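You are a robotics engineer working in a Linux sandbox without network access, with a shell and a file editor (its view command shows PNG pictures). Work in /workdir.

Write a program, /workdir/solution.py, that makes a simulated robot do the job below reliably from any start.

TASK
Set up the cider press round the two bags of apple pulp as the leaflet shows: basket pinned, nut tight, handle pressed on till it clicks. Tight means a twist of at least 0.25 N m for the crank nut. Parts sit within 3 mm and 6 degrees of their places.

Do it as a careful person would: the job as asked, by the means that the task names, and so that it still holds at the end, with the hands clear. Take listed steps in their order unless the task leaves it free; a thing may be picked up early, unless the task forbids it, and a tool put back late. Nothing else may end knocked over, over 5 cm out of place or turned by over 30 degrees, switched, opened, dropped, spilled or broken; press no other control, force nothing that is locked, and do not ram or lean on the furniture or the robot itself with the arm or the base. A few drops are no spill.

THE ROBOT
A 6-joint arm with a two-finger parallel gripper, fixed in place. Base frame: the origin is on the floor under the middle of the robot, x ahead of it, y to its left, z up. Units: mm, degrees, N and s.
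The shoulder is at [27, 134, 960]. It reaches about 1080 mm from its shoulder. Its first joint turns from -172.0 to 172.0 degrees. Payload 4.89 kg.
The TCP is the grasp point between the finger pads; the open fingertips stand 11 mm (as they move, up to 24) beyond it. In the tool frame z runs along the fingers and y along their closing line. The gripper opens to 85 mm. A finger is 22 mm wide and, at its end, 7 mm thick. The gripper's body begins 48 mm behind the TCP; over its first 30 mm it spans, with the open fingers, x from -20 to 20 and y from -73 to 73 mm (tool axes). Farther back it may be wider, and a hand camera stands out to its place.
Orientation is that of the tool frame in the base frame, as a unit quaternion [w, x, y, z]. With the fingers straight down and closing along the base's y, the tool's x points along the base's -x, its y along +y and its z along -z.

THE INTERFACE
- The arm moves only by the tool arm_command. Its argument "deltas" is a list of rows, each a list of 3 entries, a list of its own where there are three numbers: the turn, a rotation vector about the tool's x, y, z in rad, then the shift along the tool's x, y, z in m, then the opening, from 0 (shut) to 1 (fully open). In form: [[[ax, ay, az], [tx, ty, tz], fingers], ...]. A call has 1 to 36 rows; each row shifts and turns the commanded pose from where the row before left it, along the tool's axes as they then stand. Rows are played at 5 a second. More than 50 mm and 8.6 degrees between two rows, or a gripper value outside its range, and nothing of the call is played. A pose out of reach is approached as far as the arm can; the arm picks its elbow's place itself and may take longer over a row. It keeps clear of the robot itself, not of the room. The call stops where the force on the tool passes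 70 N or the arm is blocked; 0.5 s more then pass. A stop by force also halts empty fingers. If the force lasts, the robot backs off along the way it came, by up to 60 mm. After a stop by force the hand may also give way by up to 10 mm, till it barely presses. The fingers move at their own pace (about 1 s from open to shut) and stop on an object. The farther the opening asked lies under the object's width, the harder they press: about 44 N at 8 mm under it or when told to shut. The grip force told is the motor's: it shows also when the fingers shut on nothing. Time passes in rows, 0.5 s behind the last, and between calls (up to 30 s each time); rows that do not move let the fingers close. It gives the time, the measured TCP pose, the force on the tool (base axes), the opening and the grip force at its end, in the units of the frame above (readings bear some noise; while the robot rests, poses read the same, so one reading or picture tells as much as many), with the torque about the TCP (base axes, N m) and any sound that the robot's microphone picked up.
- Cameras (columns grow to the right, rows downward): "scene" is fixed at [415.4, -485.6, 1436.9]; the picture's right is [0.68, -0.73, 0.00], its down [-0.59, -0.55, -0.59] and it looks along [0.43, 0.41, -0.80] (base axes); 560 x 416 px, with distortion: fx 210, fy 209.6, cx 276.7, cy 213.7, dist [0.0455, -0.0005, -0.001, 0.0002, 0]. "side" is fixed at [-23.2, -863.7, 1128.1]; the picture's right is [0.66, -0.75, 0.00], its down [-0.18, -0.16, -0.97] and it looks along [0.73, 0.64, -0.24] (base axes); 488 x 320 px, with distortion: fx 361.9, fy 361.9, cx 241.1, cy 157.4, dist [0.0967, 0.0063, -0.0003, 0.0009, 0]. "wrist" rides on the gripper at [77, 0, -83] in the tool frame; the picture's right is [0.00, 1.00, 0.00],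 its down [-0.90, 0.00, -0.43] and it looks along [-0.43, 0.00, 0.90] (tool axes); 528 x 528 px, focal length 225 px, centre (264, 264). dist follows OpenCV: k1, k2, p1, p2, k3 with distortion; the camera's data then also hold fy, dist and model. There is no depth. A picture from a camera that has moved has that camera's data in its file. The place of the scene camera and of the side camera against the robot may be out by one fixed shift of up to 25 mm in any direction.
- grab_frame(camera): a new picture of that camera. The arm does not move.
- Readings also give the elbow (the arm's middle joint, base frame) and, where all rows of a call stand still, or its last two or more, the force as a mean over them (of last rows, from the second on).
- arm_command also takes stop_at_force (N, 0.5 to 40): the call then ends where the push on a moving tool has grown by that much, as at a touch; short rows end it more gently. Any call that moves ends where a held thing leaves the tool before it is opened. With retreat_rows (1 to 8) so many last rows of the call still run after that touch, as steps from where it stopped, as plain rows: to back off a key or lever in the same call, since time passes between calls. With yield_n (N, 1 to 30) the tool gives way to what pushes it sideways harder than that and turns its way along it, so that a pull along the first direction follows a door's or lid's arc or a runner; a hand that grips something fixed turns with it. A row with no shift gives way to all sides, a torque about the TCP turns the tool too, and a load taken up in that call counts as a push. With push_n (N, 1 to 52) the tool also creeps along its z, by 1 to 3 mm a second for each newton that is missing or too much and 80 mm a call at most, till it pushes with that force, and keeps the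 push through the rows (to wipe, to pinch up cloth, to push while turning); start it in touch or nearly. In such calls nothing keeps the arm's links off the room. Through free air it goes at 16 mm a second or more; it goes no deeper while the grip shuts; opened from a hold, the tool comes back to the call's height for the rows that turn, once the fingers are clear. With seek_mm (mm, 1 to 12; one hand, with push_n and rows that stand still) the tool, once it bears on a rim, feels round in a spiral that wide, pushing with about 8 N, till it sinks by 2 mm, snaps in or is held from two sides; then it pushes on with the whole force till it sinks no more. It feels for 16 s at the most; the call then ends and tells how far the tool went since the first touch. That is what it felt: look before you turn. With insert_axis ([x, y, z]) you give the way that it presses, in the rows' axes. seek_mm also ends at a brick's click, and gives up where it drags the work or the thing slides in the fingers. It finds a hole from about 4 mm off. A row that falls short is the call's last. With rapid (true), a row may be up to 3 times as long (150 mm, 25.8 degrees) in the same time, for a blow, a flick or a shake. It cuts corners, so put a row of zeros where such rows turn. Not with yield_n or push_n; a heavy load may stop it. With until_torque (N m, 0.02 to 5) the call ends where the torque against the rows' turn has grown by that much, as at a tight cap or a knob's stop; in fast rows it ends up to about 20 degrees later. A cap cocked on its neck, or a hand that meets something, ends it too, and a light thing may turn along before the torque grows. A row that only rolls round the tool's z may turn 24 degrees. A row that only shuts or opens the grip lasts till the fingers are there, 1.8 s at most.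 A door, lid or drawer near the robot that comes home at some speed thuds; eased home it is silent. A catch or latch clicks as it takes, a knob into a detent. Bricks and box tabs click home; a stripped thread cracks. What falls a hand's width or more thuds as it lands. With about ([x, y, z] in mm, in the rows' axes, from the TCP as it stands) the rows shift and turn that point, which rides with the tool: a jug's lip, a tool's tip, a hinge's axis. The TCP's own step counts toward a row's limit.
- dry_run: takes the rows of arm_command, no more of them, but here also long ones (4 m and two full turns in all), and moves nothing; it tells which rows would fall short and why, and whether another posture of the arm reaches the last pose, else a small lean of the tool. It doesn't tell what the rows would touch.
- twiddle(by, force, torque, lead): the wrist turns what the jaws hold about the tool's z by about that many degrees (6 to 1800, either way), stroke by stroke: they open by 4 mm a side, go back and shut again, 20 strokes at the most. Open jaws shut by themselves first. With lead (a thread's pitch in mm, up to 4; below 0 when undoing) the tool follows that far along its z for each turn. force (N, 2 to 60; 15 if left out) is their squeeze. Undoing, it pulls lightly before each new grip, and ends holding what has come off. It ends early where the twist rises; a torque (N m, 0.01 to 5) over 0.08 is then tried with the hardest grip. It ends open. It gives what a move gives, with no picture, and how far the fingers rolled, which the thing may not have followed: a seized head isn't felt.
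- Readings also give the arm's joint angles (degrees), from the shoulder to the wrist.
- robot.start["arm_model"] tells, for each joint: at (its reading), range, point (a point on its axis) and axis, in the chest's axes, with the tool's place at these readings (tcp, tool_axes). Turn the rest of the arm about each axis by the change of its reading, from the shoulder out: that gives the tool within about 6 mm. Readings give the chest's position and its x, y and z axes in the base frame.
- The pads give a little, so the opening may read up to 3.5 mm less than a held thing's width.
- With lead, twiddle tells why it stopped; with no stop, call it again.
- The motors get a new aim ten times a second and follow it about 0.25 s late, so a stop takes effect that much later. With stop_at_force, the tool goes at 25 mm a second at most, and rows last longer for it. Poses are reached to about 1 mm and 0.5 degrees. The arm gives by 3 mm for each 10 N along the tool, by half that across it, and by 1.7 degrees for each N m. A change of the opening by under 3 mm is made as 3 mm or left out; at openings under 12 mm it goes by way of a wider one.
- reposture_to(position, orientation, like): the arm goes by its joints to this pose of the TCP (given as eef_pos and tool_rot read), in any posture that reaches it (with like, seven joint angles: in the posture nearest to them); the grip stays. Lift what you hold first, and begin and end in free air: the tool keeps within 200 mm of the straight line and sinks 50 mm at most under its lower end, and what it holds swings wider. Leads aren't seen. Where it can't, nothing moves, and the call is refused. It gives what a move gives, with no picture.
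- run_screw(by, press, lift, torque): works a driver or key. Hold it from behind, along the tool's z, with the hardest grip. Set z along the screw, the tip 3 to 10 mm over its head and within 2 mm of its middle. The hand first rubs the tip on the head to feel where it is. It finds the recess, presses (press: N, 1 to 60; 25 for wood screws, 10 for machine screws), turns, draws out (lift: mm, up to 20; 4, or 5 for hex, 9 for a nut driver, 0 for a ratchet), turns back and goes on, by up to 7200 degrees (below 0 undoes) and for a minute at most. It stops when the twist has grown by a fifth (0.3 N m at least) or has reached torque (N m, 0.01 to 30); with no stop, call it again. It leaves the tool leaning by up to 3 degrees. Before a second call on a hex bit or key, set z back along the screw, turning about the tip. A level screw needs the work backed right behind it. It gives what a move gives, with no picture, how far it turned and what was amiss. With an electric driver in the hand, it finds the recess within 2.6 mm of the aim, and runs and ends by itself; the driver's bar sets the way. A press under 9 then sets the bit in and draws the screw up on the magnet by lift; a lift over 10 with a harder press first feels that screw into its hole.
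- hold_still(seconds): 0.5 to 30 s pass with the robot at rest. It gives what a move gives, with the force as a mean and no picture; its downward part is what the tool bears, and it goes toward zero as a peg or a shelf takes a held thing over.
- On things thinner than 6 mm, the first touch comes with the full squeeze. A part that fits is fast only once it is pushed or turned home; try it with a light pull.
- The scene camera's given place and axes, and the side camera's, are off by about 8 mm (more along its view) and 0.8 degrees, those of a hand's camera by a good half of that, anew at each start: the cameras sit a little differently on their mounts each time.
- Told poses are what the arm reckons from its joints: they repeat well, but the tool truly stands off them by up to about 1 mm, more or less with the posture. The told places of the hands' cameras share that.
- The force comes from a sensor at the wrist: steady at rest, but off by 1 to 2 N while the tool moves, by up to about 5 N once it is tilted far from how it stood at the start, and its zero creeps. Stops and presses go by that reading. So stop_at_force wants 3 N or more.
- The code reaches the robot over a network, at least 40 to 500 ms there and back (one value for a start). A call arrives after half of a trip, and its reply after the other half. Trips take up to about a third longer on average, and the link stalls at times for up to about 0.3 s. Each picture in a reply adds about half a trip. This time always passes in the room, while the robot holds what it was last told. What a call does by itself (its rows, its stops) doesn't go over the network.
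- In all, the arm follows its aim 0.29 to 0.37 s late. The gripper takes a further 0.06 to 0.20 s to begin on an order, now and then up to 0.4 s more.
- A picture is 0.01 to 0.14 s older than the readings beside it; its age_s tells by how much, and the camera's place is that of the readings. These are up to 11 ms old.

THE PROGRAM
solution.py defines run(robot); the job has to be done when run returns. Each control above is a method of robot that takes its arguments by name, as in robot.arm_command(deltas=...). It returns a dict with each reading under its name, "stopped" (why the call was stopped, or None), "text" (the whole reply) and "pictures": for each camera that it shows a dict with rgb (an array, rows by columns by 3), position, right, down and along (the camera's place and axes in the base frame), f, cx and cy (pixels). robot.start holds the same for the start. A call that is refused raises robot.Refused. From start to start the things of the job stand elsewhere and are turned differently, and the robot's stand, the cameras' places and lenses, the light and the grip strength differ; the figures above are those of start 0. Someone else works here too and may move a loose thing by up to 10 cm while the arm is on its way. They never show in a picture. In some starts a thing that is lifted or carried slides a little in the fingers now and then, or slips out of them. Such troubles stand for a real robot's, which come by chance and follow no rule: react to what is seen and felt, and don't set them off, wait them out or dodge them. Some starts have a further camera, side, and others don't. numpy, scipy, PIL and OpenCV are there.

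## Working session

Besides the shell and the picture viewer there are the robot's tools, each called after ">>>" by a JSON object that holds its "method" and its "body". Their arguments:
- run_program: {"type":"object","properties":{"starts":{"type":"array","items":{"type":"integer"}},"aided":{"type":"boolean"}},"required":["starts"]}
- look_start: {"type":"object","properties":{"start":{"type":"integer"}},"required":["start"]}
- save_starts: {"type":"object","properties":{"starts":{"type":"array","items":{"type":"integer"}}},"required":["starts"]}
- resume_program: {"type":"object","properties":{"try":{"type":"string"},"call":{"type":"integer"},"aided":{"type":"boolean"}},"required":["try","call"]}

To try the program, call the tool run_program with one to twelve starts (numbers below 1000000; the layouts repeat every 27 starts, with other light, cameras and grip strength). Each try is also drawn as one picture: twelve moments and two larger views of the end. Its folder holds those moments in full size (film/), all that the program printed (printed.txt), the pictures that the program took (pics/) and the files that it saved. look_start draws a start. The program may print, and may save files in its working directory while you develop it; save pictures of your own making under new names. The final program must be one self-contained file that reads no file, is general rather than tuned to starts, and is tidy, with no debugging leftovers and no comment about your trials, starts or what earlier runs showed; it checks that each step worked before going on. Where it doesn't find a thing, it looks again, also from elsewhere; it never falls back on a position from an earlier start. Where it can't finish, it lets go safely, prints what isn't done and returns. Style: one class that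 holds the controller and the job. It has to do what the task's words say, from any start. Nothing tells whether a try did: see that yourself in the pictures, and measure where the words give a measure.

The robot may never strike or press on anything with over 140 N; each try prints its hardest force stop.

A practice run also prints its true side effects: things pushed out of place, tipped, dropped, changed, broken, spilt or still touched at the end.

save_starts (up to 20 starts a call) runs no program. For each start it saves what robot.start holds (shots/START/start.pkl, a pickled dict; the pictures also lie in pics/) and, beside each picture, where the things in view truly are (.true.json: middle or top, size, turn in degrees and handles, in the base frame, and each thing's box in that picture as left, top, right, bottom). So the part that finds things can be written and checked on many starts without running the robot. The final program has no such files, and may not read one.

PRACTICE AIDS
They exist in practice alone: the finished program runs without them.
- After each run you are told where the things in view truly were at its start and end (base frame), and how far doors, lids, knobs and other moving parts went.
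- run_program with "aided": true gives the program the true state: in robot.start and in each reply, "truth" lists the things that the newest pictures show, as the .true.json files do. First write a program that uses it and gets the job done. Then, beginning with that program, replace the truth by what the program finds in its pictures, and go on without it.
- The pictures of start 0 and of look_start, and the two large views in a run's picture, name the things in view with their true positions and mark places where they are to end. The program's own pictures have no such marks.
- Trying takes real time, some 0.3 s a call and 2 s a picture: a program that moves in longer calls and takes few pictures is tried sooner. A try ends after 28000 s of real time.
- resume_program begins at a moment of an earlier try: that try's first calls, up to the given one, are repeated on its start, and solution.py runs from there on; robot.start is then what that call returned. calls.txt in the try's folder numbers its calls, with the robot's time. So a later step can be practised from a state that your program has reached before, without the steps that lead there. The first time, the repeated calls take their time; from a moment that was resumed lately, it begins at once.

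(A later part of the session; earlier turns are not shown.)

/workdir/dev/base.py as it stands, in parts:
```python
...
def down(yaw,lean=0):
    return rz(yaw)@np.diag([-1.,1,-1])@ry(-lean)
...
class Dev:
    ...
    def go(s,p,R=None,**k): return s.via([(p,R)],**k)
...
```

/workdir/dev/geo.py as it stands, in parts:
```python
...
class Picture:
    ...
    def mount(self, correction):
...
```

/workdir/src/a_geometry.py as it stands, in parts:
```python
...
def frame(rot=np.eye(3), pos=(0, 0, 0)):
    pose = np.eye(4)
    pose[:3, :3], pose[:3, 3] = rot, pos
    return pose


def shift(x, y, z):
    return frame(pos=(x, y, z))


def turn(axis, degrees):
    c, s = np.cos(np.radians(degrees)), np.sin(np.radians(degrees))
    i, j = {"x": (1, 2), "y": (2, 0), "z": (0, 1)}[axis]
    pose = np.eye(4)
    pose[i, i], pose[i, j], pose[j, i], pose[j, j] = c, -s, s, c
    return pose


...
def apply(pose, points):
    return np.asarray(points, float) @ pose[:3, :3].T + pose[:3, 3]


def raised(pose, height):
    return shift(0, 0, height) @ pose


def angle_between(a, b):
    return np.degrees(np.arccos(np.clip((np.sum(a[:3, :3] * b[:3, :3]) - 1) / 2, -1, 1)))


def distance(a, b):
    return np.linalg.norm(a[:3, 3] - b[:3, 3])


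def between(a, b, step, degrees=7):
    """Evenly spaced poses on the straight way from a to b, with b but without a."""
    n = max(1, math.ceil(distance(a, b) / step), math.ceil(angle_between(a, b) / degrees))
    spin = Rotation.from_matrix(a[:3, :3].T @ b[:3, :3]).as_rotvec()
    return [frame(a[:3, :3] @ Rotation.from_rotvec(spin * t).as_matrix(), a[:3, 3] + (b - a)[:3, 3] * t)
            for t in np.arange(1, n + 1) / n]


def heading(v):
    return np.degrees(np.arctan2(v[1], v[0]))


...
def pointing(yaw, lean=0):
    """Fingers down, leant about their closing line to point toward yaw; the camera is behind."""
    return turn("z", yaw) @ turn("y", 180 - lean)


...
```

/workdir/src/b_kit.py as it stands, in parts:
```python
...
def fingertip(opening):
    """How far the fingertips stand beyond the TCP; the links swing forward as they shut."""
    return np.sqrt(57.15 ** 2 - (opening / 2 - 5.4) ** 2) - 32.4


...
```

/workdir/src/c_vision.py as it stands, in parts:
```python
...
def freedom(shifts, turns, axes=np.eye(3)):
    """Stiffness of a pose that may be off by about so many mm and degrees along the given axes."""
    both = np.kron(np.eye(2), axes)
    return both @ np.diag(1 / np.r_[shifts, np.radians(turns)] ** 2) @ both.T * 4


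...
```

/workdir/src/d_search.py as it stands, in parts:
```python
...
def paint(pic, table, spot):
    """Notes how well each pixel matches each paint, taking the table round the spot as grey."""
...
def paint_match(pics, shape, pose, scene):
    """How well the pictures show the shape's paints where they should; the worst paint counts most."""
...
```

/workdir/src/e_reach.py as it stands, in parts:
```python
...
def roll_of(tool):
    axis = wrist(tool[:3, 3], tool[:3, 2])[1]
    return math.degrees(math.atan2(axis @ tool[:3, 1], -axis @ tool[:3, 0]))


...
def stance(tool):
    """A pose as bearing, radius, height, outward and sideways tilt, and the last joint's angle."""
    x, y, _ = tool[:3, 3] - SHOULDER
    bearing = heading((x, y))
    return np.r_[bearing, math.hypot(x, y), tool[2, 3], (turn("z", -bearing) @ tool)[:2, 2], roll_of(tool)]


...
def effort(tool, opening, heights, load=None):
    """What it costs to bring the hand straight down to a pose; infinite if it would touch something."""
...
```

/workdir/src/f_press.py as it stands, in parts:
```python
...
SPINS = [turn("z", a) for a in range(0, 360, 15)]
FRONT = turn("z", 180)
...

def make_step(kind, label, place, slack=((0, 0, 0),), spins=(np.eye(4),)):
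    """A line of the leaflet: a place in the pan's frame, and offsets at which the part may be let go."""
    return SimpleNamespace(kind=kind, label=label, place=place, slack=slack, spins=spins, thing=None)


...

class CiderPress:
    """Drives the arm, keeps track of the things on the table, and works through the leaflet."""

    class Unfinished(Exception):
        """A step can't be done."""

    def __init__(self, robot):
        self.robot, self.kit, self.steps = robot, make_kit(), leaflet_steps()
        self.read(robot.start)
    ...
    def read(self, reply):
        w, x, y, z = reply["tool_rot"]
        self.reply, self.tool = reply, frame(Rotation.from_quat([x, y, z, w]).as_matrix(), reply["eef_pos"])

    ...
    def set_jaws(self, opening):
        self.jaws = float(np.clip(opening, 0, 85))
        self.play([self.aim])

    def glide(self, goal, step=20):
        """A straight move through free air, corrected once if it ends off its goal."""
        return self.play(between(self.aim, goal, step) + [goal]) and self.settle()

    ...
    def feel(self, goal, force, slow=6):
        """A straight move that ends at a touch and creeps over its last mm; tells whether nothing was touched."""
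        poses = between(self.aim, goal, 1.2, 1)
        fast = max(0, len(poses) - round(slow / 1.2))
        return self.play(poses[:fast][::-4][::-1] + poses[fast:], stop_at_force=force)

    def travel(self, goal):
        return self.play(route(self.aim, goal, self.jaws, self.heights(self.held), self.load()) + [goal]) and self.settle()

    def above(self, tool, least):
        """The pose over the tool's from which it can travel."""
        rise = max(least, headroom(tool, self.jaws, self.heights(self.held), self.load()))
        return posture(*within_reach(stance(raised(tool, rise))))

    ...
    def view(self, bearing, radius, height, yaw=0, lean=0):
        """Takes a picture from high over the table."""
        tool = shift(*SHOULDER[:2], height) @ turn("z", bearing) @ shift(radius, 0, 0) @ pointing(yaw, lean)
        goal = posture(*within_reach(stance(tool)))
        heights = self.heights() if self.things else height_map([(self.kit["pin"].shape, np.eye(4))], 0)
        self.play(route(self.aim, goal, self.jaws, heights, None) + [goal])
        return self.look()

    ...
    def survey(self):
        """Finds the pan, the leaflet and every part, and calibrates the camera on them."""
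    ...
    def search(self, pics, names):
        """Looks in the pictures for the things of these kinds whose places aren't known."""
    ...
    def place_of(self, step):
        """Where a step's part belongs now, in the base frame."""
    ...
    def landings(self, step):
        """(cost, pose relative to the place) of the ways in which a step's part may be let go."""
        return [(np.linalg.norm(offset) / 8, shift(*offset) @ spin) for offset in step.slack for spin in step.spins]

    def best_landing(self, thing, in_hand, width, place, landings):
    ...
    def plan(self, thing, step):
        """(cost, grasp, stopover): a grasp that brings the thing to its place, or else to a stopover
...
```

```bash
cd /workdir && cat > dev/wrap.py <<'E'


import pickle, time, traceback, sys
np.set_printoptions(precision=1, suppress=True, linewidth=170)
class Recorder:
    def __init__(s, robot):
        s.r, s.start, s.Refused, s.log, s.truth, s.out = robot, robot.start, robot.Refused, [('start', {}, robot.start)], None, open('log.txt', 'w')
        s.t = 0
    def __getattr__(s, name):
        def call(**k):
            o = getattr(s.r, name)(**k)
            s.log.append((name, k, o))
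            if o.get('truth') is not None: s.truth = o['truth']
            if 'time' in o: s.t = o['time']
            if name != 'grab_frame':
                opt = {a: b for a, b in k.items() if a != 'deltas'}
                s.note('   ', name[:3], len(k.get('deltas', [])), opt or '', o.get('eef_pos'), 'F', o.get('contact_force'), 'T', o.get('wrist_torque'), 'o', o.get('opening'), o.get('finger_force'), 'q7', o['joint angles'][-1] if 'joint angles' in o else '', o.get('stopped') or '', o.get('sound') or o.get('sounds') or '')
            else: s.note('    pic', sum(n == 'grab_frame' for n, _, _ in s.log) - 1)
            return o
        return call
    def note(s, *a):
        print('%3d %5.1f' % (len(s.log) - 1, s.t), *a, file=s.out, flush=True)
class Traced(CiderPress):
    shots = []
    def look(self):
        pic = super().look()
        self.shots.append(dict(call=len(self.robot.log) - 1, mount=self.mount, table=self.table, opening=self.reply['opening'], things=None))
        if len(self.shots) > 1: self.shots[-2]['things'] = self.state()
        return pic
    def play(self, *a, **k):
        if self.shots and self.shots[-1]['things'] is None: self.shots[-1]['after'] = self.shots[-1].get('after') or self.state()
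        return super().play(*a, **k)
    def state(self):
        return [(t.kind.name, None if t.pose is None else t.pose.copy()) for t in self.things]
def NOTE(*a): REC.note(*a)
def run(robot):
    global REC
    REC = Recorder(robot); c = Traced(REC); t0 = time.time()
    try: main(c)
    except Exception: traceback.print_exc(file=sys.stdout)
    pickle.dump(dict(log=REC.log, shots=c.shots, things=c.state(), mount=c.mount, table=c.table, area=c.area), open('rec.pkl', 'wb'))
    print('real %.0f cpu %.0f calls %d pics %d' % (time.time() - t0, time.process_time(), len(REC.log), len(c.shots)))
E
cat > dev/m_survey.py <<'E'
def main(c):
    c.survey()
    print('table %.1f' % c.table, c.mount[:3, 3], ' '.join('%s:%.2f' % (t.kind.name[:5], getattr(t, 'merit', 0)) for t in c.things[2:]))
E
cat > dev/mk.sh <<'E'
#!/bin/bash
cd /workdir; cat src/[a-y]_*.py dev/wrap.py dev/m_$1.py > solution.py; python3 -m py_compile solution.py && wc -l solution.py
E
chmod +x dev/mk.sh; for f in src/*.py; do tail -c2 $f | xxd | head -1; done; for f in src/[c-f]_*.py; do python3 - "$f" <<'E'
import sys
s=open(sys.argv[1]).read().strip('\n'); open(sys.argv[1],'w').write('\n\n'+s+'\n')
E
done; for f in src/[ab]_*.py; do python3 - "$f" <<'E'
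import sys
s=open(sys.argv[1]).read().strip('\n'); open(sys.argv[1],'w').write(('\n\n' if 'b_' in sys.argv[1] else '')+s+'\n')
E
done; dev/mk.sh survey
```

```text
1128 solution.pybash: xxd: command not found
bash: xxd: command not found
bash: xxd: command not found
bash: xxd: command not found
bash: xxd: command not found
bash: xxd: command not found
```

>>> {"method": "run_program", "body": {"starts": [36,37,38], "aided": true}}

```text
start 36: the program ran to its end; ended at 79 s after 32 calls; force stops 0; side effects: none; picture: runs/009_start36/film.png
truly, at the start (base frame, mm): press pan middle [687.0, -50.0, 820.0], turned -90.0 degrees; drain grid middle [763.0, -276.0, 746.0], turned 103.0 degrees; apple pulp bag middle [624.0, 417.0, 761.0], turned 17.0 degrees; apple pulp bag middle [525.0, -433.0, 761.0], turned 68.0 degrees; black basket half middle [790.0, 200.0, 770.0], turned -180.0 degrees; red basket half middle [519.0, 191.0, 770.0], turned 150.0 degrees; basket pin middle [852.0, -18.0, 743.0], turned -64.0 degrees; basket pin middle [510.0, 353.0, 743.0], turned 46.0 degrees; pressing board middle [478.0, -221.0, 750.0], turned 103.0 degrees; pressing board middle [641.0, -221.0, 750.0], turned 86.0 degrees; press block middle [528.0, -46.0, 747.0], turned -178.0 degrees; press block middle [606.0, -328.0, 747.0], turned 104.0 degrees; thrust plate middle [680.0, 295.0, 745.0], turned -90.0 degrees; crank nut middle [716.0, -476.0, 750.0], turned -45.0 degrees; crank handle middle [544.0, 69.0, 746.0], turned -63.0 degrees
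truly, at the end (base frame, mm): press pan middle [687.0, -50.0, 820.0], turned -90.0 degrees; drain grid middle [763.0, -276.0, 746.0], turned 103.0 degrees; apple pulp bag middle [624.0, 417.0, 761.0], turned 17.0 degrees; apple pulp bag middle [525.0, -433.0, 761.0], turned 68.0 degrees; black basket half middle [790.0, 200.0, 770.0], turned -180.0 degrees; red basket half middle [519.0, 191.0, 770.0], turned 150.0 degrees; basket pin middle [852.0, -18.0, 743.0], turned -64.0 degrees; basket pin middle [510.0, 353.0, 743.0], turned 46.0 degrees; pressing board middle [478.0, -221.0, 750.0], turned 103.0 degrees; pressing board middle [641.0, -221.0, 750.0], turned 86.0 degrees; press block middle [528.0, -46.0, 747.0], turned -178.0 degrees; press block middle [606.0, -328.0, 747.0], turned 104.0 degrees; thrust plate middle [680.0, 295.0, 745.0], turned -90.0 degrees; crank nut middle [716.0, -476.0, 750.0], turned -45.0 degrees; crank handle middle [544.0, 69.0, 746.0], turned -63.0 degrees; leaflet middle [1020.0, -7.0, 868.0], turned -83.0 degrees
table 734.9 [ 1.1 -1.9 11.9] black:0.54 red h:0.49 grid:0.60 bag:0.72 bag:0.66 board:0.75 board:0.73 plate:0.63 nut:0.62 block:0.65 block:0.53 stand:0.70 stand:0.67 handl:0.58 pin:0.58 pin:0.56
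real 84 cpu 28 calls 33 pics 16

start 37: the program ran to its end; ended at 69 s after 33 calls; force stops 0; side effects: none; picture: runs/009_start37/film.png
truly, at the start (base frame, mm): press pan middle [415.0, -556.0, 820.0], turned -135.0 degrees; drain grid middle [349.0, -743.0, 746.0], turned -131.0 degrees; apple pulp bag middle [562.0, -415.0, 761.0], turned -129.0 degrees; apple pulp bag middle [52.0, -778.0, 761.0], turned -178.0 degrees; black basket half middle [678.0, -504.0, 770.0], turned 41.0 degrees; red basket half middle [421.0, -335.0, 770.0], turned 137.0 degrees; basket pin middle [629.0, -341.0, 743.0], turned 153.0 degrees; basket pin middle [587.0, -306.0, 743.0], turned 122.0 degrees; pressing board middle [160.0, -555.0, 750.0], turned -19.0 degrees; pressing board middle [260.0, -656.0, 750.0], turned 50.0 degrees; press block middle [79.0, -659.0, 747.0], turned -154.0 degrees; press block middle [402.0, -956.0, 747.0], turned -55.0 degrees; thrust plate middle [771.0, -265.0, 745.0], turned -82.0 degrees; crank nut middle [151.0, -905.0, 750.0], turned -38.0 degrees; crank handle middle [304.0, -848.0, 746.0], turned 163.0 degrees
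truly, at the end (base frame, mm): press pan middle [415.0, -556.0, 820.0], turned -135.0 degrees; drain grid middle [349.0, -743.0, 746.0], turned -131.0 degrees; apple pulp bag middle [562.0, -415.0, 761.0], turned -129.0 degrees; apple pulp bag middle [52.0, -778.0, 761.0], turned -178.0 degrees; black basket half middle [678.0, -504.0, 770.0], turned 41.0 degrees; red basket half middle [421.0, -335.0, 770.0], turned 137.0 degrees; basket pin middle [629.0, -341.0, 743.0], turned 153.0 degrees; basket pin middle [587.0, -306.0, 743.0], turned 122.0 degrees; pressing board middle [160.0, -555.0, 750.0], turned -19.0 degrees; pressing board middle [260.0, -656.0, 750.0], turned 50.0 degrees; press block middle [79.0, -659.0, 747.0], turned -154.0 degrees; press block middle [402.0, -956.0, 747.0], turned -55.0 degrees; thrust plate middle [771.0, -265.0, 745.0], turned -82.0 degrees; crank nut middle [151.0, -905.0, 750.0], turned -38.0 degrees; crank handle middle [304.0, -848.0, 746.0], turned 163.0 degrees; leaflet middle [681.0, -764.0, 868.0], turned -135.0 degrees
table 734.7 [3.3 2.3 0.5] black:0.46 red h:0.44 grid:0.55 bag:0.64 bag:0.61 board:0.70 board:0.64 plate:0.53 nut:0.56 block:0.57 block:0.55 stand:0.61 stand:0.57 handl:0.48 pin:0.52 pin:0.50
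real 84 cpu 28 calls 34 pics 16

start 38: the program ran to its end; ended at 74 s after 33 calls; force stops 0; side effects: none; picture: runs/009_start38/film.png
truly, at the start (base frame, mm): press pan middle [446.0, -562.0, 820.0], turned -138.0 degrees; drain grid middle [347.0, -754.0, 746.0], turned 144.0 degrees; apple pulp bag middle [617.0, -330.0, 761.0], turned -137.0 degrees; apple pulp bag middle [182.0, -717.0, 761.0], turned 135.0 degrees; black basket half middle [666.0, -444.0, 770.0], turned -119.0 degrees; red basket half middle [493.0, -277.0, 770.0], turned 27.0 degrees; basket pin middle [349.0, -395.0, 743.0], turned -154.0 degrees; basket pin middle [638.0, -126.0, 743.0], turned -32.0 degrees; pressing board middle [291.0, -474.0, 750.0], turned -133.0 degrees; pressing board middle [99.0, -596.0, 750.0], turned -26.0 degrees; press block middle [108.0, -754.0, 747.0], turned 22.0 degrees; press block middle [163.0, -863.0, 747.0], turned 110.0 degrees; thrust plate middle [799.0, -308.0, 745.0], turned 24.0 degrees; crank nut middle [293.0, -945.0, 750.0], turned -89.0 degrees; crank handle middle [201.0, -565.0, 746.0], turned 145.0 degrees
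truly, at the end (base frame, mm): press pan middle [446.0, -562.0, 820.0], turned -138.0 degrees; drain grid middle [347.0, -754.0, 746.0], turned 144.0 degrees; apple pulp bag middle [617.0, -330.0, 761.0], turned -137.0 degrees; apple pulp bag middle [182.0, -717.0, 761.0], turned 135.0 degrees; black basket half middle [666.0, -444.0, 770.0], turned -119.0 degrees; red basket half middle [493.0, -277.0, 770.0], turned 27.0 degrees; basket pin middle [349.0, -395.0, 743.0], turned -154.0 degrees; pressing board middle [291.0, -474.0, 750.0], turned -133.0 degrees; pressing board middle [99.0, -596.0, 750.0], turned -26.0 degrees; press block middle [108.0, -754.0, 747.0], turned 22.0 degrees; press block middle [163.0, -863.0, 747.0], turned 110.0 degrees; thrust plate middle [799.0, -308.0, 745.0], turned 24.0 degrees; crank nut middle [293.0, -945.0, 750.0], turned -89.0 degrees; crank handle middle [201.0, -565.0, 746.0], turned 145.0 degrees; leaflet middle [631.0, -780.0, 868.0], turned -124.0 degrees
table 734.1 [-1.7  4.1 -3.2] black:0.50 red h:0.46 grid:0.63 bag:0.64 bag:0.64 board:0.71 board:0.68 plate:0.60 nut:0.64 block:0.67 block:0.61 stand:0.71 stand:0.66 handl:0.52 pin:0.59 pin:0.58
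real 87 cpu 28 calls 34 pics 16
```

```bash
cd /workdir && python3 - <<'E'
s=open('/workdir/src/f_press.py').read()
i=s.index('def make_step'); j=s.index('class CiderPress')
s=s[:i]+'''def make_step(kind, label, place, mouth, slack=((0, 0, 0),), spins=(np.eye(4),)):
    """A line of the leaflet: a place in the pan's frame, the height over it at which the part begins to
    fit closely, and the offsets and turns with which it may be let go."""
    return SimpleNamespace(kind=kind, label=label, place=place, mouth=mouth, slack=slack, spins=spins, thing=None)


def leaflet_steps():
    outward = [(0, y, 0) for y in (0, 3, 6, 9, 12)]
    early = [(0, 0, z) for z in (0, 3, 6, 9, 12)]
    pin_height = PAN_FLOOR + EYE_TOP - PIN_SHAFT
    return [
        make_step("grid", "drain grid", shift(0, 0, PAN_FLOOR), SPINDLE_TOP - PAN_FLOOR, early, SPINS),
        make_step("bag", "back bag", shift(0, 0, GRID_TOP), 14, outward),
        make_step("bag", "front bag", shift(0, 0, GRID_TOP) @ FRONT, 14, outward),
        make_step("black half", "black basket half", shift(0, 0, PAN_FLOOR), 10),
        make_step("red half", "red basket half", shift(0, 0, PAN_FLOOR) @ FRONT, 10),
        make_step("pin", "left pin", shift(-EYE_X, 0, pin_height), PIN_SHAFT, early[1:], SPINS),
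        make_step("pin", "right pin", shift(EYE_X, 0, pin_height), PIN_SHAFT, early[1:], SPINS),
        make_step("board", "back board", shift(0, 0, BAG_TOP), 10),
        make_step("board", "front board", shift(0, 0, BAG_TOP) @ FRONT, 10),
        make_step("block", "left block", shift(-BLOCK_X, 0, BOARD_TOP), 3, spins=SPINS[::12]),
        make_step("block", "right block", shift(BLOCK_X, 0, BOARD_TOP), 3, spins=SPINS[::12]),
        make_step("plate", "thrust plate", shift(0, 0, BLOCK_TOP), SPINDLE_TOP - BLOCK_TOP, spins=SPINS),
        make_step("nut", "crank nut", shift(0, 0, SPINDLE_TOP - 2), 2, spins=SPINS),
        make_step("handle", "crank handle", shift(PEG_X, 0, ARM_TOP), PEG_TOP - ARM_TOP, spins=SPINS)]


'''+s[j:]
open('/workdir/src/f_press.py','w').write(s)
E
cat > src/g_handle.py <<'E'

    # ------------------------------------------------------------ keeping track

    def relocate(self, lost):
        """Looks for things that aren't where they were: first round their last place, then all over."""
        spot = frame(pointing(0)[:3, :3], lost[0].pose[:3, 3])
        NOTE("relocate", [t.kind.name for t in lost])
        for thing in lost:
            thing.pose = thing.step = None
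        self.jaws = 85.0
        bearing, radius = stance(spot)[:2]
        middle = stance(frame(spot[:3, :3], self.pan_at))[0]
        rounds = [[(bearing + swing, radius - back, 290) for swing, back in ((-7, 90), (7, 20))]] * 2
        rounds += [[(middle + swing, reach, 340) for swing in (side * 40, side * 14, 0)] for reach in (500, 760) for side in (1, -1)]
        for views in rounds:
            pics = [self.view(b, max(r, 380), self.table + h) for b, r, h in views]
            self.search(pics, self.kit)
            if all(t.pose is not None for t in lost):
                return
        NOTE("not found")

    def confirm(self, thing, pic):
        """Checks in a picture that the thing and its loose neighbours lie where they were; finds them again if not."""
        paint(pic, self.table, self.pan_at)
        lost = []
        for other in [thing] + [t for t in self.things if t is not thing and t.pose is not None and t.step is None]:
            if other.kind.name != "leaflet" and distance(other.pose, thing.pose) < 250:
                shape, scene = other.kind.shape, self.scene(other)
                pose, quality, count = fit([pic], shape, other.pose, ON_TABLE, scene, (5, 4, 3, 3))
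                merit = quality * paint_match([pic], shape, pose, scene)
                NOTE("confirm", other.kind.name, "%.2f %.2f" % (quality, merit), count, "%.1f" % gap(shape, pose, other.pose))
                if other is thing and merit > 0.25 and gap(shape, pose, thing.pose) < 5:
                    thing.pose = pose
                elif other is thing or (count > 0.15 * len(shape.points) and merit < 0.12):
                    lost.append(other)
        if lost:
            self.relocate(lost)
        return not lost

    def regard(self, pic):
        """Finds how the held thing sits in the fingers; tells whether it is still there."""
        thing = self.held
        stiffness = freedom((2, 0.5, 2), (1.5, 5, 1.5), self.tool[:3, :3])
        pose, quality, count = fit([pic], thing.kind.shape, thing.pose, stiffness, self.scene(thing), (6, 4, 3, 3, 2))
        change = inv(self.tool) @ pose @ inv(thing.in_hand)
        NOTE("in hand %.2f" % quality, count, apply(change, (0, 0, 15)) - (0, 0, 15), np.degrees(Rotation.from_matrix(change[:3, :3]).as_rotvec()))
        if quality > 0.25:
            thing.pose, thing.in_hand = pose, inv(self.tool) @ pose
        return self.reply["opening"] > thing.width - 4.5

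    def follow_press(self, pics):
        """Refits the pan, and moves what is on it along."""
        before = self.pan.pose
        pose, quality, count = fit(pics, self.pan.kind.shape, before, freedom((1, 1, 0.1), (0.05, 0.05, 1)), self.scene(self.pan), (4, 3, 2, 2))
        NOTE("pan %.2f" % quality, count, (inv(before) @ pose)[:3, 3], "%.2f" % heading((inv(before) @ pose)[:, 0]))
        if quality > 0.3 and count > 100:
            for thing in self.things:
                if thing is self.pan or (thing.step is not None and thing is not self.held):
                    thing.pose = pose @ inv(before) @ thing.pose

    # ------------------------------------------------------------ handling

    def take(self, thing, grasp):
        """Picks a thing up; tells whether it is in the hand."""
        self.jaws = 85.0
        self.travel(self.above(thing.pose @ grasp.tool, 55))
        pics = [self.look()]
        if not self.confirm(thing, pics[0]):
            return False
        tool = thing.pose @ grasp.tool
        self.set_jaws(grasp.opening)
        self.glide(raised(tool, min(30, self.aim[2, 3] - tool[2, 3])))
        if not self.feel(tool, 6, 2.4) and self.tool[2, 3] > tool[2, 3] + 2:
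            self.glide(raised(tool, 55))
            return False
        pics.append(self.look())
        pose, quality, count = fit(pics[1:], thing.kind.shape, thing.pose, freedom((1, 1, 0.1), (0.05, 0.05, 2)), self.scene(thing), (5, 4, 3, 3))
        NOTE("at grasp %.2f" % quality, count, pose[:3, 3] - thing.pose[:3, 3], "%.1f" % angle_between(pose, thing.pose), "tool off", self.tool[:3, 3] - tool[:3, 3])
        if quality < 0.2 or gap(thing.kind.shape, pose, thing.pose) > 4:
            self.glide(raised(tool, 55))
            return False
        self.set_jaws(grasp.width - (4 if thing.kind.name == "bag" else 9))
        NOTE("width", grasp.width, self.reply["opening"])
        if not -4.5 < self.reply["opening"] - grasp.width < 3:
            self.set_jaws(grasp.opening)
            self.glide(raised(tool, 55))
            return False
        self.held, thing.in_hand, thing.width, thing.step = thing, inv(self.tool) @ thing.pose, grasp.width, None
        self.glide(self.above(self.aim, 15), 8)
        return self.regard(self.look())

    def bring(self, place, landings, mouth):
        """Carries the held thing to a place, given as a function, and lowers it in; tells whether it got down."""
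        thing = self.held
        landing = self.best_landing(thing, thing.in_hand, thing.width, place(), landings)[1]
        if landing is None:
            NOTE("no landing")
            return False
        NOTE("landing", landing[:3, 3])
        tool = place() @ landing @ inv(thing.in_hand)
        low = max(3, mouth + 5 - landing[2, 3])
        self.travel(self.above(tool, low))
        for height in (None, low) if self.aim[2, 3] > tool[2, 3] + low + 12 else (None,):
            if height is not None and not self.feel(raised(tool, height), 6, 0):
                return False
            pic = self.look()
            if not self.regard(pic):
                return False
            self.follow_press([pic])
            tool = place() @ landing @ inv(thing.in_hand)
            self.glide(raised(tool, self.aim[2, 3] - tool[2, 3]))
        for dx, dy in [(0, 0)] + [(r * np.cos(a), r * np.sin(a)) for r in (1.2, 2.4) for a in np.radians((0, 180, 90, 270, 45, 225, 135, 315))]:
            goal = shift(dx, dy, 0) @ tool
            self.play([raised(goal, self.aim[2, 3] - tool[2, 3])])
            self.feel(raised(goal, -0.7), 5, 4)
            NOTE("lowered", dx, dy, self.tool[:3, 3] - tool[:3, 3])
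            if self.tool[2, 3] < tool[2, 3] + 2.5 or thing.kind.name == "handle":
                return True
            self.play(between(self.aim, raised(self.aim, 4), 2))
        return False

    def let_go(self):
        """Opens the fingers a little and lifts the hand away."""
        thing, self.held = self.held, None
        thing.pose = self.tool @ thing.in_hand
        self.set_jaws(max(14, thing.width + 6))
        self.glide(raised(self.aim, 20), 5)
        self.glide(self.above(self.aim, 25))
        self.set_jaws(85)

    def misfit(self, step):
        """Looks at a step's part; gives its distance and angle from its place."""
        thing, pics = step.thing, [self.look()]
        self.follow_press(pics)
        place = self.place_of(step)
        guess = shift(0, 0, place[2, 3] - thing.pose[2, 3]) @ thing.pose
        thing.pose, quality, count = fit(pics, thing.kind.shape, guess, freedom((2, 2, 0.5), (1, 1, 3)), self.scene(thing), (5, 4, 3, 2, 2))
        off = inv(place) @ thing.pose
        NOTE("misfit", step.label, "%.2f" % quality, count, off[:3, 3], np.degrees(Rotation.from_matrix(off[:3, :3]).as_rotvec()))
        return off

    def push_bag(self, step):
        """Slides a bag home with both fingertips against its round side."""
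        opening, heights = 30, self.heights(step.thing)
        out = (inv(self.place_of(step)) @ step.thing.pose)[1, 3]
        options = []
        for side, lean in product((1, -1), (0, 10, 20)):
            tool = self.place_of(step) @ pointing(-90 * side, lean * side)
            tool[:3, 3] = apply(self.place_of(step), (0, 54.7, 22)) - tool[:3, :3] @ (-11 * side, 0, fingertip(opening))
            start = shift(*self.place_of(step)[:3, 1] * (out + 4)) @ tool
            options.append((effort(tool, opening, heights) + effort(start, opening, heights), tool, start))
        cost, tool, start = min(options, key=lambda o: o[0])
        self.jaws = opening
        self.travel(self.above(start, 35))
        if self.feel(start, 5, 0):
            self.feel(tool, 8, 20)
            self.glide(start, 4)
        self.glide(self.above(start, 45))
        self.set_jaws(85)
        step.thing.pose = self.place_of(step)

    def press_down(self, thing, top, force, depth):
        """Presses on a point with the shut fingertips."""
        heights, options = self.heights(thing), []
        for yaw in range(0, 360, 15):
            tool = shift(*top) @ pointing(yaw) @ shift(0, 0, -fingertip(0))
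            options.append((effort(raised(tool, 1.5), 0, heights), tool))
        cost, tool = min(options, key=lambda o: o[0])
        self.jaws = 0.0
        self.travel(self.above(tool, 25))
        self.feel(raised(tool, -depth), force, 30)
        NOTE("pressed", cost, self.tool[:3, 3] - tool[:3, 3], self.reply["text"])
        self.glide(self.above(tool, 45))
        self.set_jaws(85)

    def screw(self, step):
        """Runs the held nut down the spindle by half turns till it is tight."""
        nut = step.thing
        for stroke in range(16):
            span = min(160 - roll_of(self.aim), 300 if stroke == 0 else 180)
            start = self.aim
            poses = [start @ turn("z", a) for a in np.linspace(0, span, int(span / 10) + 1)[1:]]
            done = not self.play(poses, push_n=5, until_torque=0.3)
            self.aim = self.tool
            NOTE("stroke", stroke, span, self.tool[:3, 3] - start[:3, 3], "z %.1f" % ((self.tool @ nut.in_hand)[2, 3] - self.table), self.reply["text"])
            if done:
                return
            self.set_jaws(nut.width + 10)
            low = raised(self.aim, 1.5)
            back = 180 if roll_of(low) - 360 < -165 else 360
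            self.play(between(self.aim, raised(low, 32), 16) + [raised(low, 32) @ turn("z", -a) for a in range(20, back + 1, 20)])
            self.glide(low @ turn("z", -back), 12)
            nut.in_hand = turn("z", back) @ nut.in_hand
            self.set_jaws(nut.width - 9)

    def install(self, step):
        """Brings a part to its place, by way of a stopover if need be."""
        for _ in range(8):
            loose = [t for t in self.things if t.kind.name == step.kind and t.step is None and t.pose is not None]
            (cost, grasp, stop), thing = min(((self.plan(t, step), t) for t in loose), key=lambda p: p[0][0])
            if grasp is None:
                raise self.Unfinished(f"the {step.label} can't be reached")
            NOTE("=====", step.label, "cost %.1f" % cost, "lean %.0f" % np.degrees(np.arccos(-(thing.pose @ grasp.tool)[2, 2])), grasp.tool[:3, 3], stop is not None and stop[:3, 3])
            if not self.take(thing, grasp):
                self.held = None
                continue
            if stop is not None:
                self.bring(lambda: stop, [(0, spin) for spin in (SPINS if len(thing.kind.rests) == 1 else SPINS[:1])], 0)
                self.let_go()
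                continue
            if not self.bring(lambda: self.place_of(step), self.landings(step), step.mouth):
                raise self.Unfinished(f"the {step.label} doesn't go in")
            step.thing, thing.step = thing, step
            if step.kind == "nut":
                self.screw(step)
                step.place = shift(0, 0, PLATE_TOP)
            self.let_go()
            off = self.misfit(step)
            if step.kind == "bag" and off[1, 3] > 1.5:
                self.push_bag(step)
                self.misfit(step)
            if step.kind == "handle":
                self.press_down(thing, apply(self.place_of(step), (0, 0, 38)), 40, 14)
                self.misfit(step)
            return
        raise self.Unfinished(f"the {step.label} keeps getting away")

    @property
    def pan_at(self):
        return self.pan.pose[:3, 3]
E
cat > dev/m_job.py <<'E'
def main(c):
    c.survey()
    print('table %.1f' % c.table, [t.kind.name for t in c.things if t.pose is None])
    for step in c.steps:
        c.install(step)
        print(step.label, len(REC.log), end='; ')
    c.view(stance(c.tool)[0], 600, 1100)
E
dev/mk.sh job
```

```text
1363 solution.py
```

>>> {"method": "run_program", "body": {"starts": [36,39,40,41], "aided": true}}

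```text
start 36: the program ran to its end; ended at 724 s after 371 calls; force stops 0; side effects: cider block0 is still touched; picture: runs/010_start36/film.png
truly, at the start (base frame, mm): press pan middle [687.0, -50.0, 820.0], turned -90.0 degrees; drain grid middle [763.0, -276.0, 746.0], turned 103.0 degrees; apple pulp bag middle [624.0, 417.0, 761.0], turned 17.0 degrees; apple pulp bag middle [525.0, -433.0, 761.0], turned 68.0 degrees; black basket half middle [790.0, 200.0, 770.0], turned -180.0 degrees; red basket half middle [519.0, 191.0, 770.0], turned 150.0 degrees; basket pin middle [852.0, -18.0, 743.0], turned -64.0 degrees; basket pin middle [510.0, 353.0, 743.0], turned 46.0 degrees; pressing board middle [478.0, -221.0, 750.0], turned 103.0 degrees; pressing board middle [641.0, -221.0, 750.0], turned 86.0 degrees; press block middle [528.0, -46.0, 747.0], turned -178.0 degrees; press block middle [606.0, -328.0, 747.0], turned 104.0 degrees; thrust plate middle [680.0, 295.0, 745.0], turned -90.0 degrees; crank nut middle [716.0, -476.0, 750.0], turned -45.0 degrees; crank handle middle [544.0, 69.0, 746.0], turned -63.0 degrees
truly, at the end (base frame, mm): press pan middle [687.0, -50.0, 820.0], turned -90.0 degrees; drain grid middle [700.0, -51.0, 782.0], turned 149.0 degrees; apple pulp bag middle [731.0, -50.0, 805.0], turned -88.0 degrees; apple pulp bag middle [671.0, -50.0, 805.0], turned 91.0 degrees; black basket half middle [730.0, -50.0, 806.0], turned -91.0 degrees; red basket half middle [669.0, -50.0, 806.0], turned 89.0 degrees; basket pin middle [698.0, -132.0, 823.0], turned -158.0 degrees; basket pin middle [701.0, 32.0, 823.0], turned 33.0 degrees; pressing board middle [729.0, -51.0, 846.0], turned -90.0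 degrees; pressing board middle [670.0, -51.0, 846.0], turned 90.0 degrees; press block middle [700.0, -80.0, 862.0], turned -91.0 degrees; press block middle [700.0, -23.0, 857.0], turned 91.0 degrees; thrust plate middle [680.0, 295.0, 745.0], turned -90.0 degrees; crank nut middle [716.0, -476.0, 750.0], turned -45.0 degrees; crank handle middle [544.0, 69.0, 746.0], turned -63.0 degrees; leaflet middle [1020.0, -7.0, 868.0], turned -83.0 degrees
table 734.9 []
drain grid 55; back bag 82; front bag 116; black basket half 141; red basket half 168; left pin 188; right pin 231; back board 256; front board 282; left block 307; Traceback (most recent call last):
  File "solution.py", line 1353, in run
    try: main(c)
         ~~~~^^^
  File "solution.py", line 1361, in main
    c.install(step)
    ~~~~~~~~~^^^^^^
  File "solution.py", line 1296, in install
    raise self.Unfinished(f"the {step.label} doesn't go in")
<run_path>.CiderPress.Unfinished: the right block doesn't go in
real 714 cpu 54 calls 372 pics 82

start 39: the program ran to its end; ended at 235 s after 134 calls; force stops 0; side effects: cider half back is still touched; picture: runs/010_start39/film.png
truly, at the start (base frame, mm): press pan middle [789.0, 157.0, 820.0], turned -89.0 degrees; drain grid middle [905.0, -49.0, 746.0], turned -88.0 degrees; apple pulp bag middle [812.0, 298.0, 761.0], turned -178.0 degrees; apple pulp bag middle [887.0, -287.0, 761.0], turned -114.0 degrees; black basket half middle [924.0, 444.0, 770.0], turned 88.0 degrees; red basket half middle [664.0, 367.0, 770.0], turned 96.0 degrees; basket pin middle [636.0, 545.0, 743.0], turned -95.0 degrees; basket pin middle [729.0, 585.0, 743.0], turned -177.0 degrees; pressing board middle [593.0, 49.0, 750.0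], turned 163.0 degrees; pressing board middle [791.0, -61.0, 750.0], turned 98.0 degrees; press block middle [612.0, 161.0, 747.0], turned -63.0 degrees; press block middle [716.0, -197.0, 747.0], turned 104.0 degrees; thrust plate middle [780.0, 495.0, 745.0], turned -90.0 degrees; crank nut middle [1010.0, -140.0, 750.0], turned 89.0 degrees; crank handle middle [603.0, -212.0, 746.0], turned -99.0 degrees
truly, at the end (base frame, mm): press pan middle [789.0, 157.0, 820.0], turned -89.0 degrees; drain grid middle [803.0, 157.0, 782.0], turned -41.0 degrees; apple pulp bag middle [772.0, 158.0, 805.0], turned 92.0 degrees; apple pulp bag middle [833.0, 158.0, 805.0], turned -88.0 degrees; black basket half middle [830.0, 158.0, 868.0], turned -88.0 degrees; red basket half middle [664.0, 367.0, 770.0], turned 96.0 degrees; basket pin middle [636.0, 545.0, 743.0], turned -95.0 degrees; basket pin middle [729.0, 585.0, 743.0], turned -177.0 degrees; pressing board middle [593.0, 49.0, 750.0], turned 163.0 degrees; pressing board middle [791.0, -61.0, 750.0], turned 98.0 degrees; press block middle [612.0, 161.0, 747.0], turned -63.0 degrees; press block middle [716.0, -197.0, 747.0], turned 104.0 degrees; thrust plate middle [780.0, 495.0, 745.0], turned -90.0 degrees; crank nut middle [1010.0, -140.0, 750.0], turned 89.0 degrees; crank handle middle [603.0, -212.0, 746.0], turned -99.0 degrees; leaflet middle [1098.0, 161.0, 868.0], turned -95.0 degrees
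table 734.9 []
drain grid 63; back bag 88; front bag 120; Traceback (most recent call last):
  File "solution.py", line 1353, in run
    try: main(c)
         ~~~~^^^
  File "solution.py", line 1361, in main
    c.install(step)
    ~~~~~~~~~^^^^^^
  File "solution.py", line 1296, in install
    raise self.Unfinished(f"the {step.label} doesn't go in")
<run_path>.CiderPress.Unfinished: the black basket half doesn't go in
real 257 cpu 36 calls 135 pics 38

start 40: the program ran to its end; ended at 503 s after 284 calls; force stops 0; side effects: none; picture: runs/010_start40/film.png
truly, at the start (base frame, mm): press pan middle [648.0, 494.0, 820.0], turned -44.0 degrees; drain grid middle [821.0, 406.0, 746.0], turned -51.0 degrees; apple pulp bag middle [311.0, 525.0, 761.0], turned -50.0 degrees; apple pulp bag middle [848.0, 141.0, 761.0], turned 92.0 degrees; black basket half middle [523.0, 695.0, 770.0], turned 89.0 degrees; red basket half middle [402.0, 582.0, 770.0], turned 143.0 degrees; basket pin middle [401.0, 429.0, 743.0], turned 177.0 degrees; basket pin middle [588.0, 803.0, 743.0], turned 27.0 degrees; pressing board middle [519.0, 352.0, 750.0], turned -63.0 degrees; pressing board middle [750.0, 294.0, 750.0], turned 139.0 degrees; press block middle [608.0, 257.0, 747.0], turned -20.0 degrees; press block middle [973.0, 399.0, 747.0], turned 36.0 degrees; thrust plate middle [385.0, 842.0, 745.0], turned 133.0 degrees; crank nut middle [928.0, 316.0, 750.0], turned 26.0 degrees; crank handle middle [659.0, 205.0, 746.0], turned 68.0 degrees
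truly, at the end (base frame, mm): press pan middle [648.0, 494.0, 820.0], turned -44.0 degrees; drain grid middle [658.0, 503.0, 782.0], turned -16.0 degrees; apple pulp bag middle [638.0, 482.0, 805.0], turned 137.0 degrees; apple pulp bag middle [678.0, 524.0, 805.0], turned -45.0 degrees; black basket half middle [678.0, 526.0, 806.0], turned -44.0 degrees; red basket half middle [636.0, 481.0, 806.0], turned 136.0 degrees; basket pin middle [598.0, 560.0, 823.0], turned 61.0 degrees; basket pin middle [716.0, 446.0, 823.0], turned -149.0 degrees; pressing board middle [678.0, 524.0, 846.0], turned -44.0 degrees; pressing board middle [636.0, 481.0, 846.0], turned 136.0 degrees; press block middle [637.0, 522.0, 857.0], turned -44.0 degrees; press block middle [973.0, 399.0, 747.0], turned 36.0 degrees; thrust plate middle [385.0, 842.0, 745.0], turned 133.0 degrees; crank nut middle [928.0, 316.0, 750.0], turned 26.0 degrees; crank handle middle [659.0, 205.0, 746.0], turned 68.0 degrees; leaflet middle [889.0, 681.0, 868.0], turned -44.0 degrees
table 734.8 []
drain grid 55; back bag 85; front bag 118; black basket half 143; red basket half 168; left pin 189; right pin 209; back board 234; front board 260; solution.py:1287: RuntimeWarning: invalid value encountered in arccos
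  NOTE("=====", step.label, "cost %.1f" % cost, "lean %.0f" % np.degrees(np.arccos(-(thing.pose @ grasp.tool)[2, 2])), grasp.tool[:3, 3], stop is not None and stop[:3, 3])
left block 285; Traceback (most recent call last):
  File "solution.py", line 1353, in run
    try: main(c)
         ~~~~^^^
  File "solution.py", line 1361, in main
    c.install(step)
    ~~~~~~~~~^^^^^^
  File "solution.py", line 1286, in install
    raise self.Unfinished(f"the {step.label} can't be reached")
<run_path>.CiderPress.Unfinished: the right block can't be reached
real 499 cpu 60 calls 285 pics 77

start 41: the program ran to its end; ended at 563 s after 320 calls; force stops 0; side effects: none; picture: runs/010_start41/film.png
truly, at the start (base frame, mm): press pan middle [775.0, -239.0, 820.0], turned 76.0 degrees; drain grid middle [827.0, -501.0, 746.0], turned 80.0 degrees; apple pulp bag middle [656.0, -28.0, 761.0], turned -69.0 degrees; apple pulp bag middle [590.0, -671.0, 761.0], turned -10.0 degrees; black basket half middle [940.0, 76.0, 770.0], turned -104.0 degrees; red basket half middle [561.0, -227.0, 770.0], turned -75.0 degrees; basket pin middle [780.0, 10.0, 743.0], turned -67.0 degrees; basket pin middle [582.0, 216.0, 743.0], turned 165.0 degrees; pressing board middle [590.0, -472.0, 750.0], turned -84.0 degrees; pressing board middle [700.0, -535.0, 750.0], turned 107.0 degrees; press block middle [527.0, -481.0, 747.0], turned 3.0 degrees; press block middle [853.0, -647.0, 747.0], turned 92.0 degrees; thrust plate middle [662.0, 235.0, 745.0], turned -170.0 degrees; crank nut middle [724.0, -687.0, 750.0], turned 101.0 degrees; crank handle middle [805.0, -66.0, 746.0], turned 0.0 degrees
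truly, at the end (base frame, mm): press pan middle [775.0, -239.0, 820.0], turned 76.0 degrees; drain grid middle [762.0, -236.0, 782.0], turned 96.0 degrees; apple pulp bag middle [733.0, -228.0, 805.0], turned 75.0 degrees; apple pulp bag middle [792.0, -244.0, 805.0], turned -104.0 degrees; black basket half middle [733.0, -228.0, 806.0], turned 76.0 degrees; red basket half middle [793.0, -243.0, 806.0], turned -104.0 degrees; basket pin middle [743.0, -315.0, 823.0], turned 164.0 degrees; basket pin middle [783.0, -156.0, 823.0], turned 1.0 degrees; pressing board middle [791.0, -243.0, 846.0], turned -104.0 degrees; pressing board middle [734.0, -229.0, 846.0], turned 76.0 degrees; press block middle [756.0, -263.0, 857.0], turned 76.0 degrees; press block middle [767.0, -208.0, 857.0], turned 76.0 degrees; thrust plate middle [762.0, -236.0, 879.0], turned 144.0 degrees; crank nut middle [724.0, -687.0, 750.0], turned 101.0 degrees; crank handle middle [805.0, -66.0, 746.0], turned 0.0 degrees; leaflet middle [1072.0, -313.0, 868.0], turned -83.0 degrees
table 733.8 []
drain grid 57; back bag 82; front bag 115; black basket half 142; red basket half 167; left pin 188; right pin 210; back board 238; front board 261; left block 283; right block 302; thrust plate 321; Traceback (most recent call last):
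  File "solution.py", line 1353, in run
    try: main(c)
         ~~~~^^^
  File "solution.py", line 1361, in main
    c.install(step)
    ~~~~~~~~~^^^^^^
  File "solution.py", line 1286, in install
    raise self.Unfinished(f"the {step.label} can't be reached")
<run_path>.CiderPress.Unfinished: the crank nut can't be reached
real 556 cpu 48 calls 321 pics 85
```

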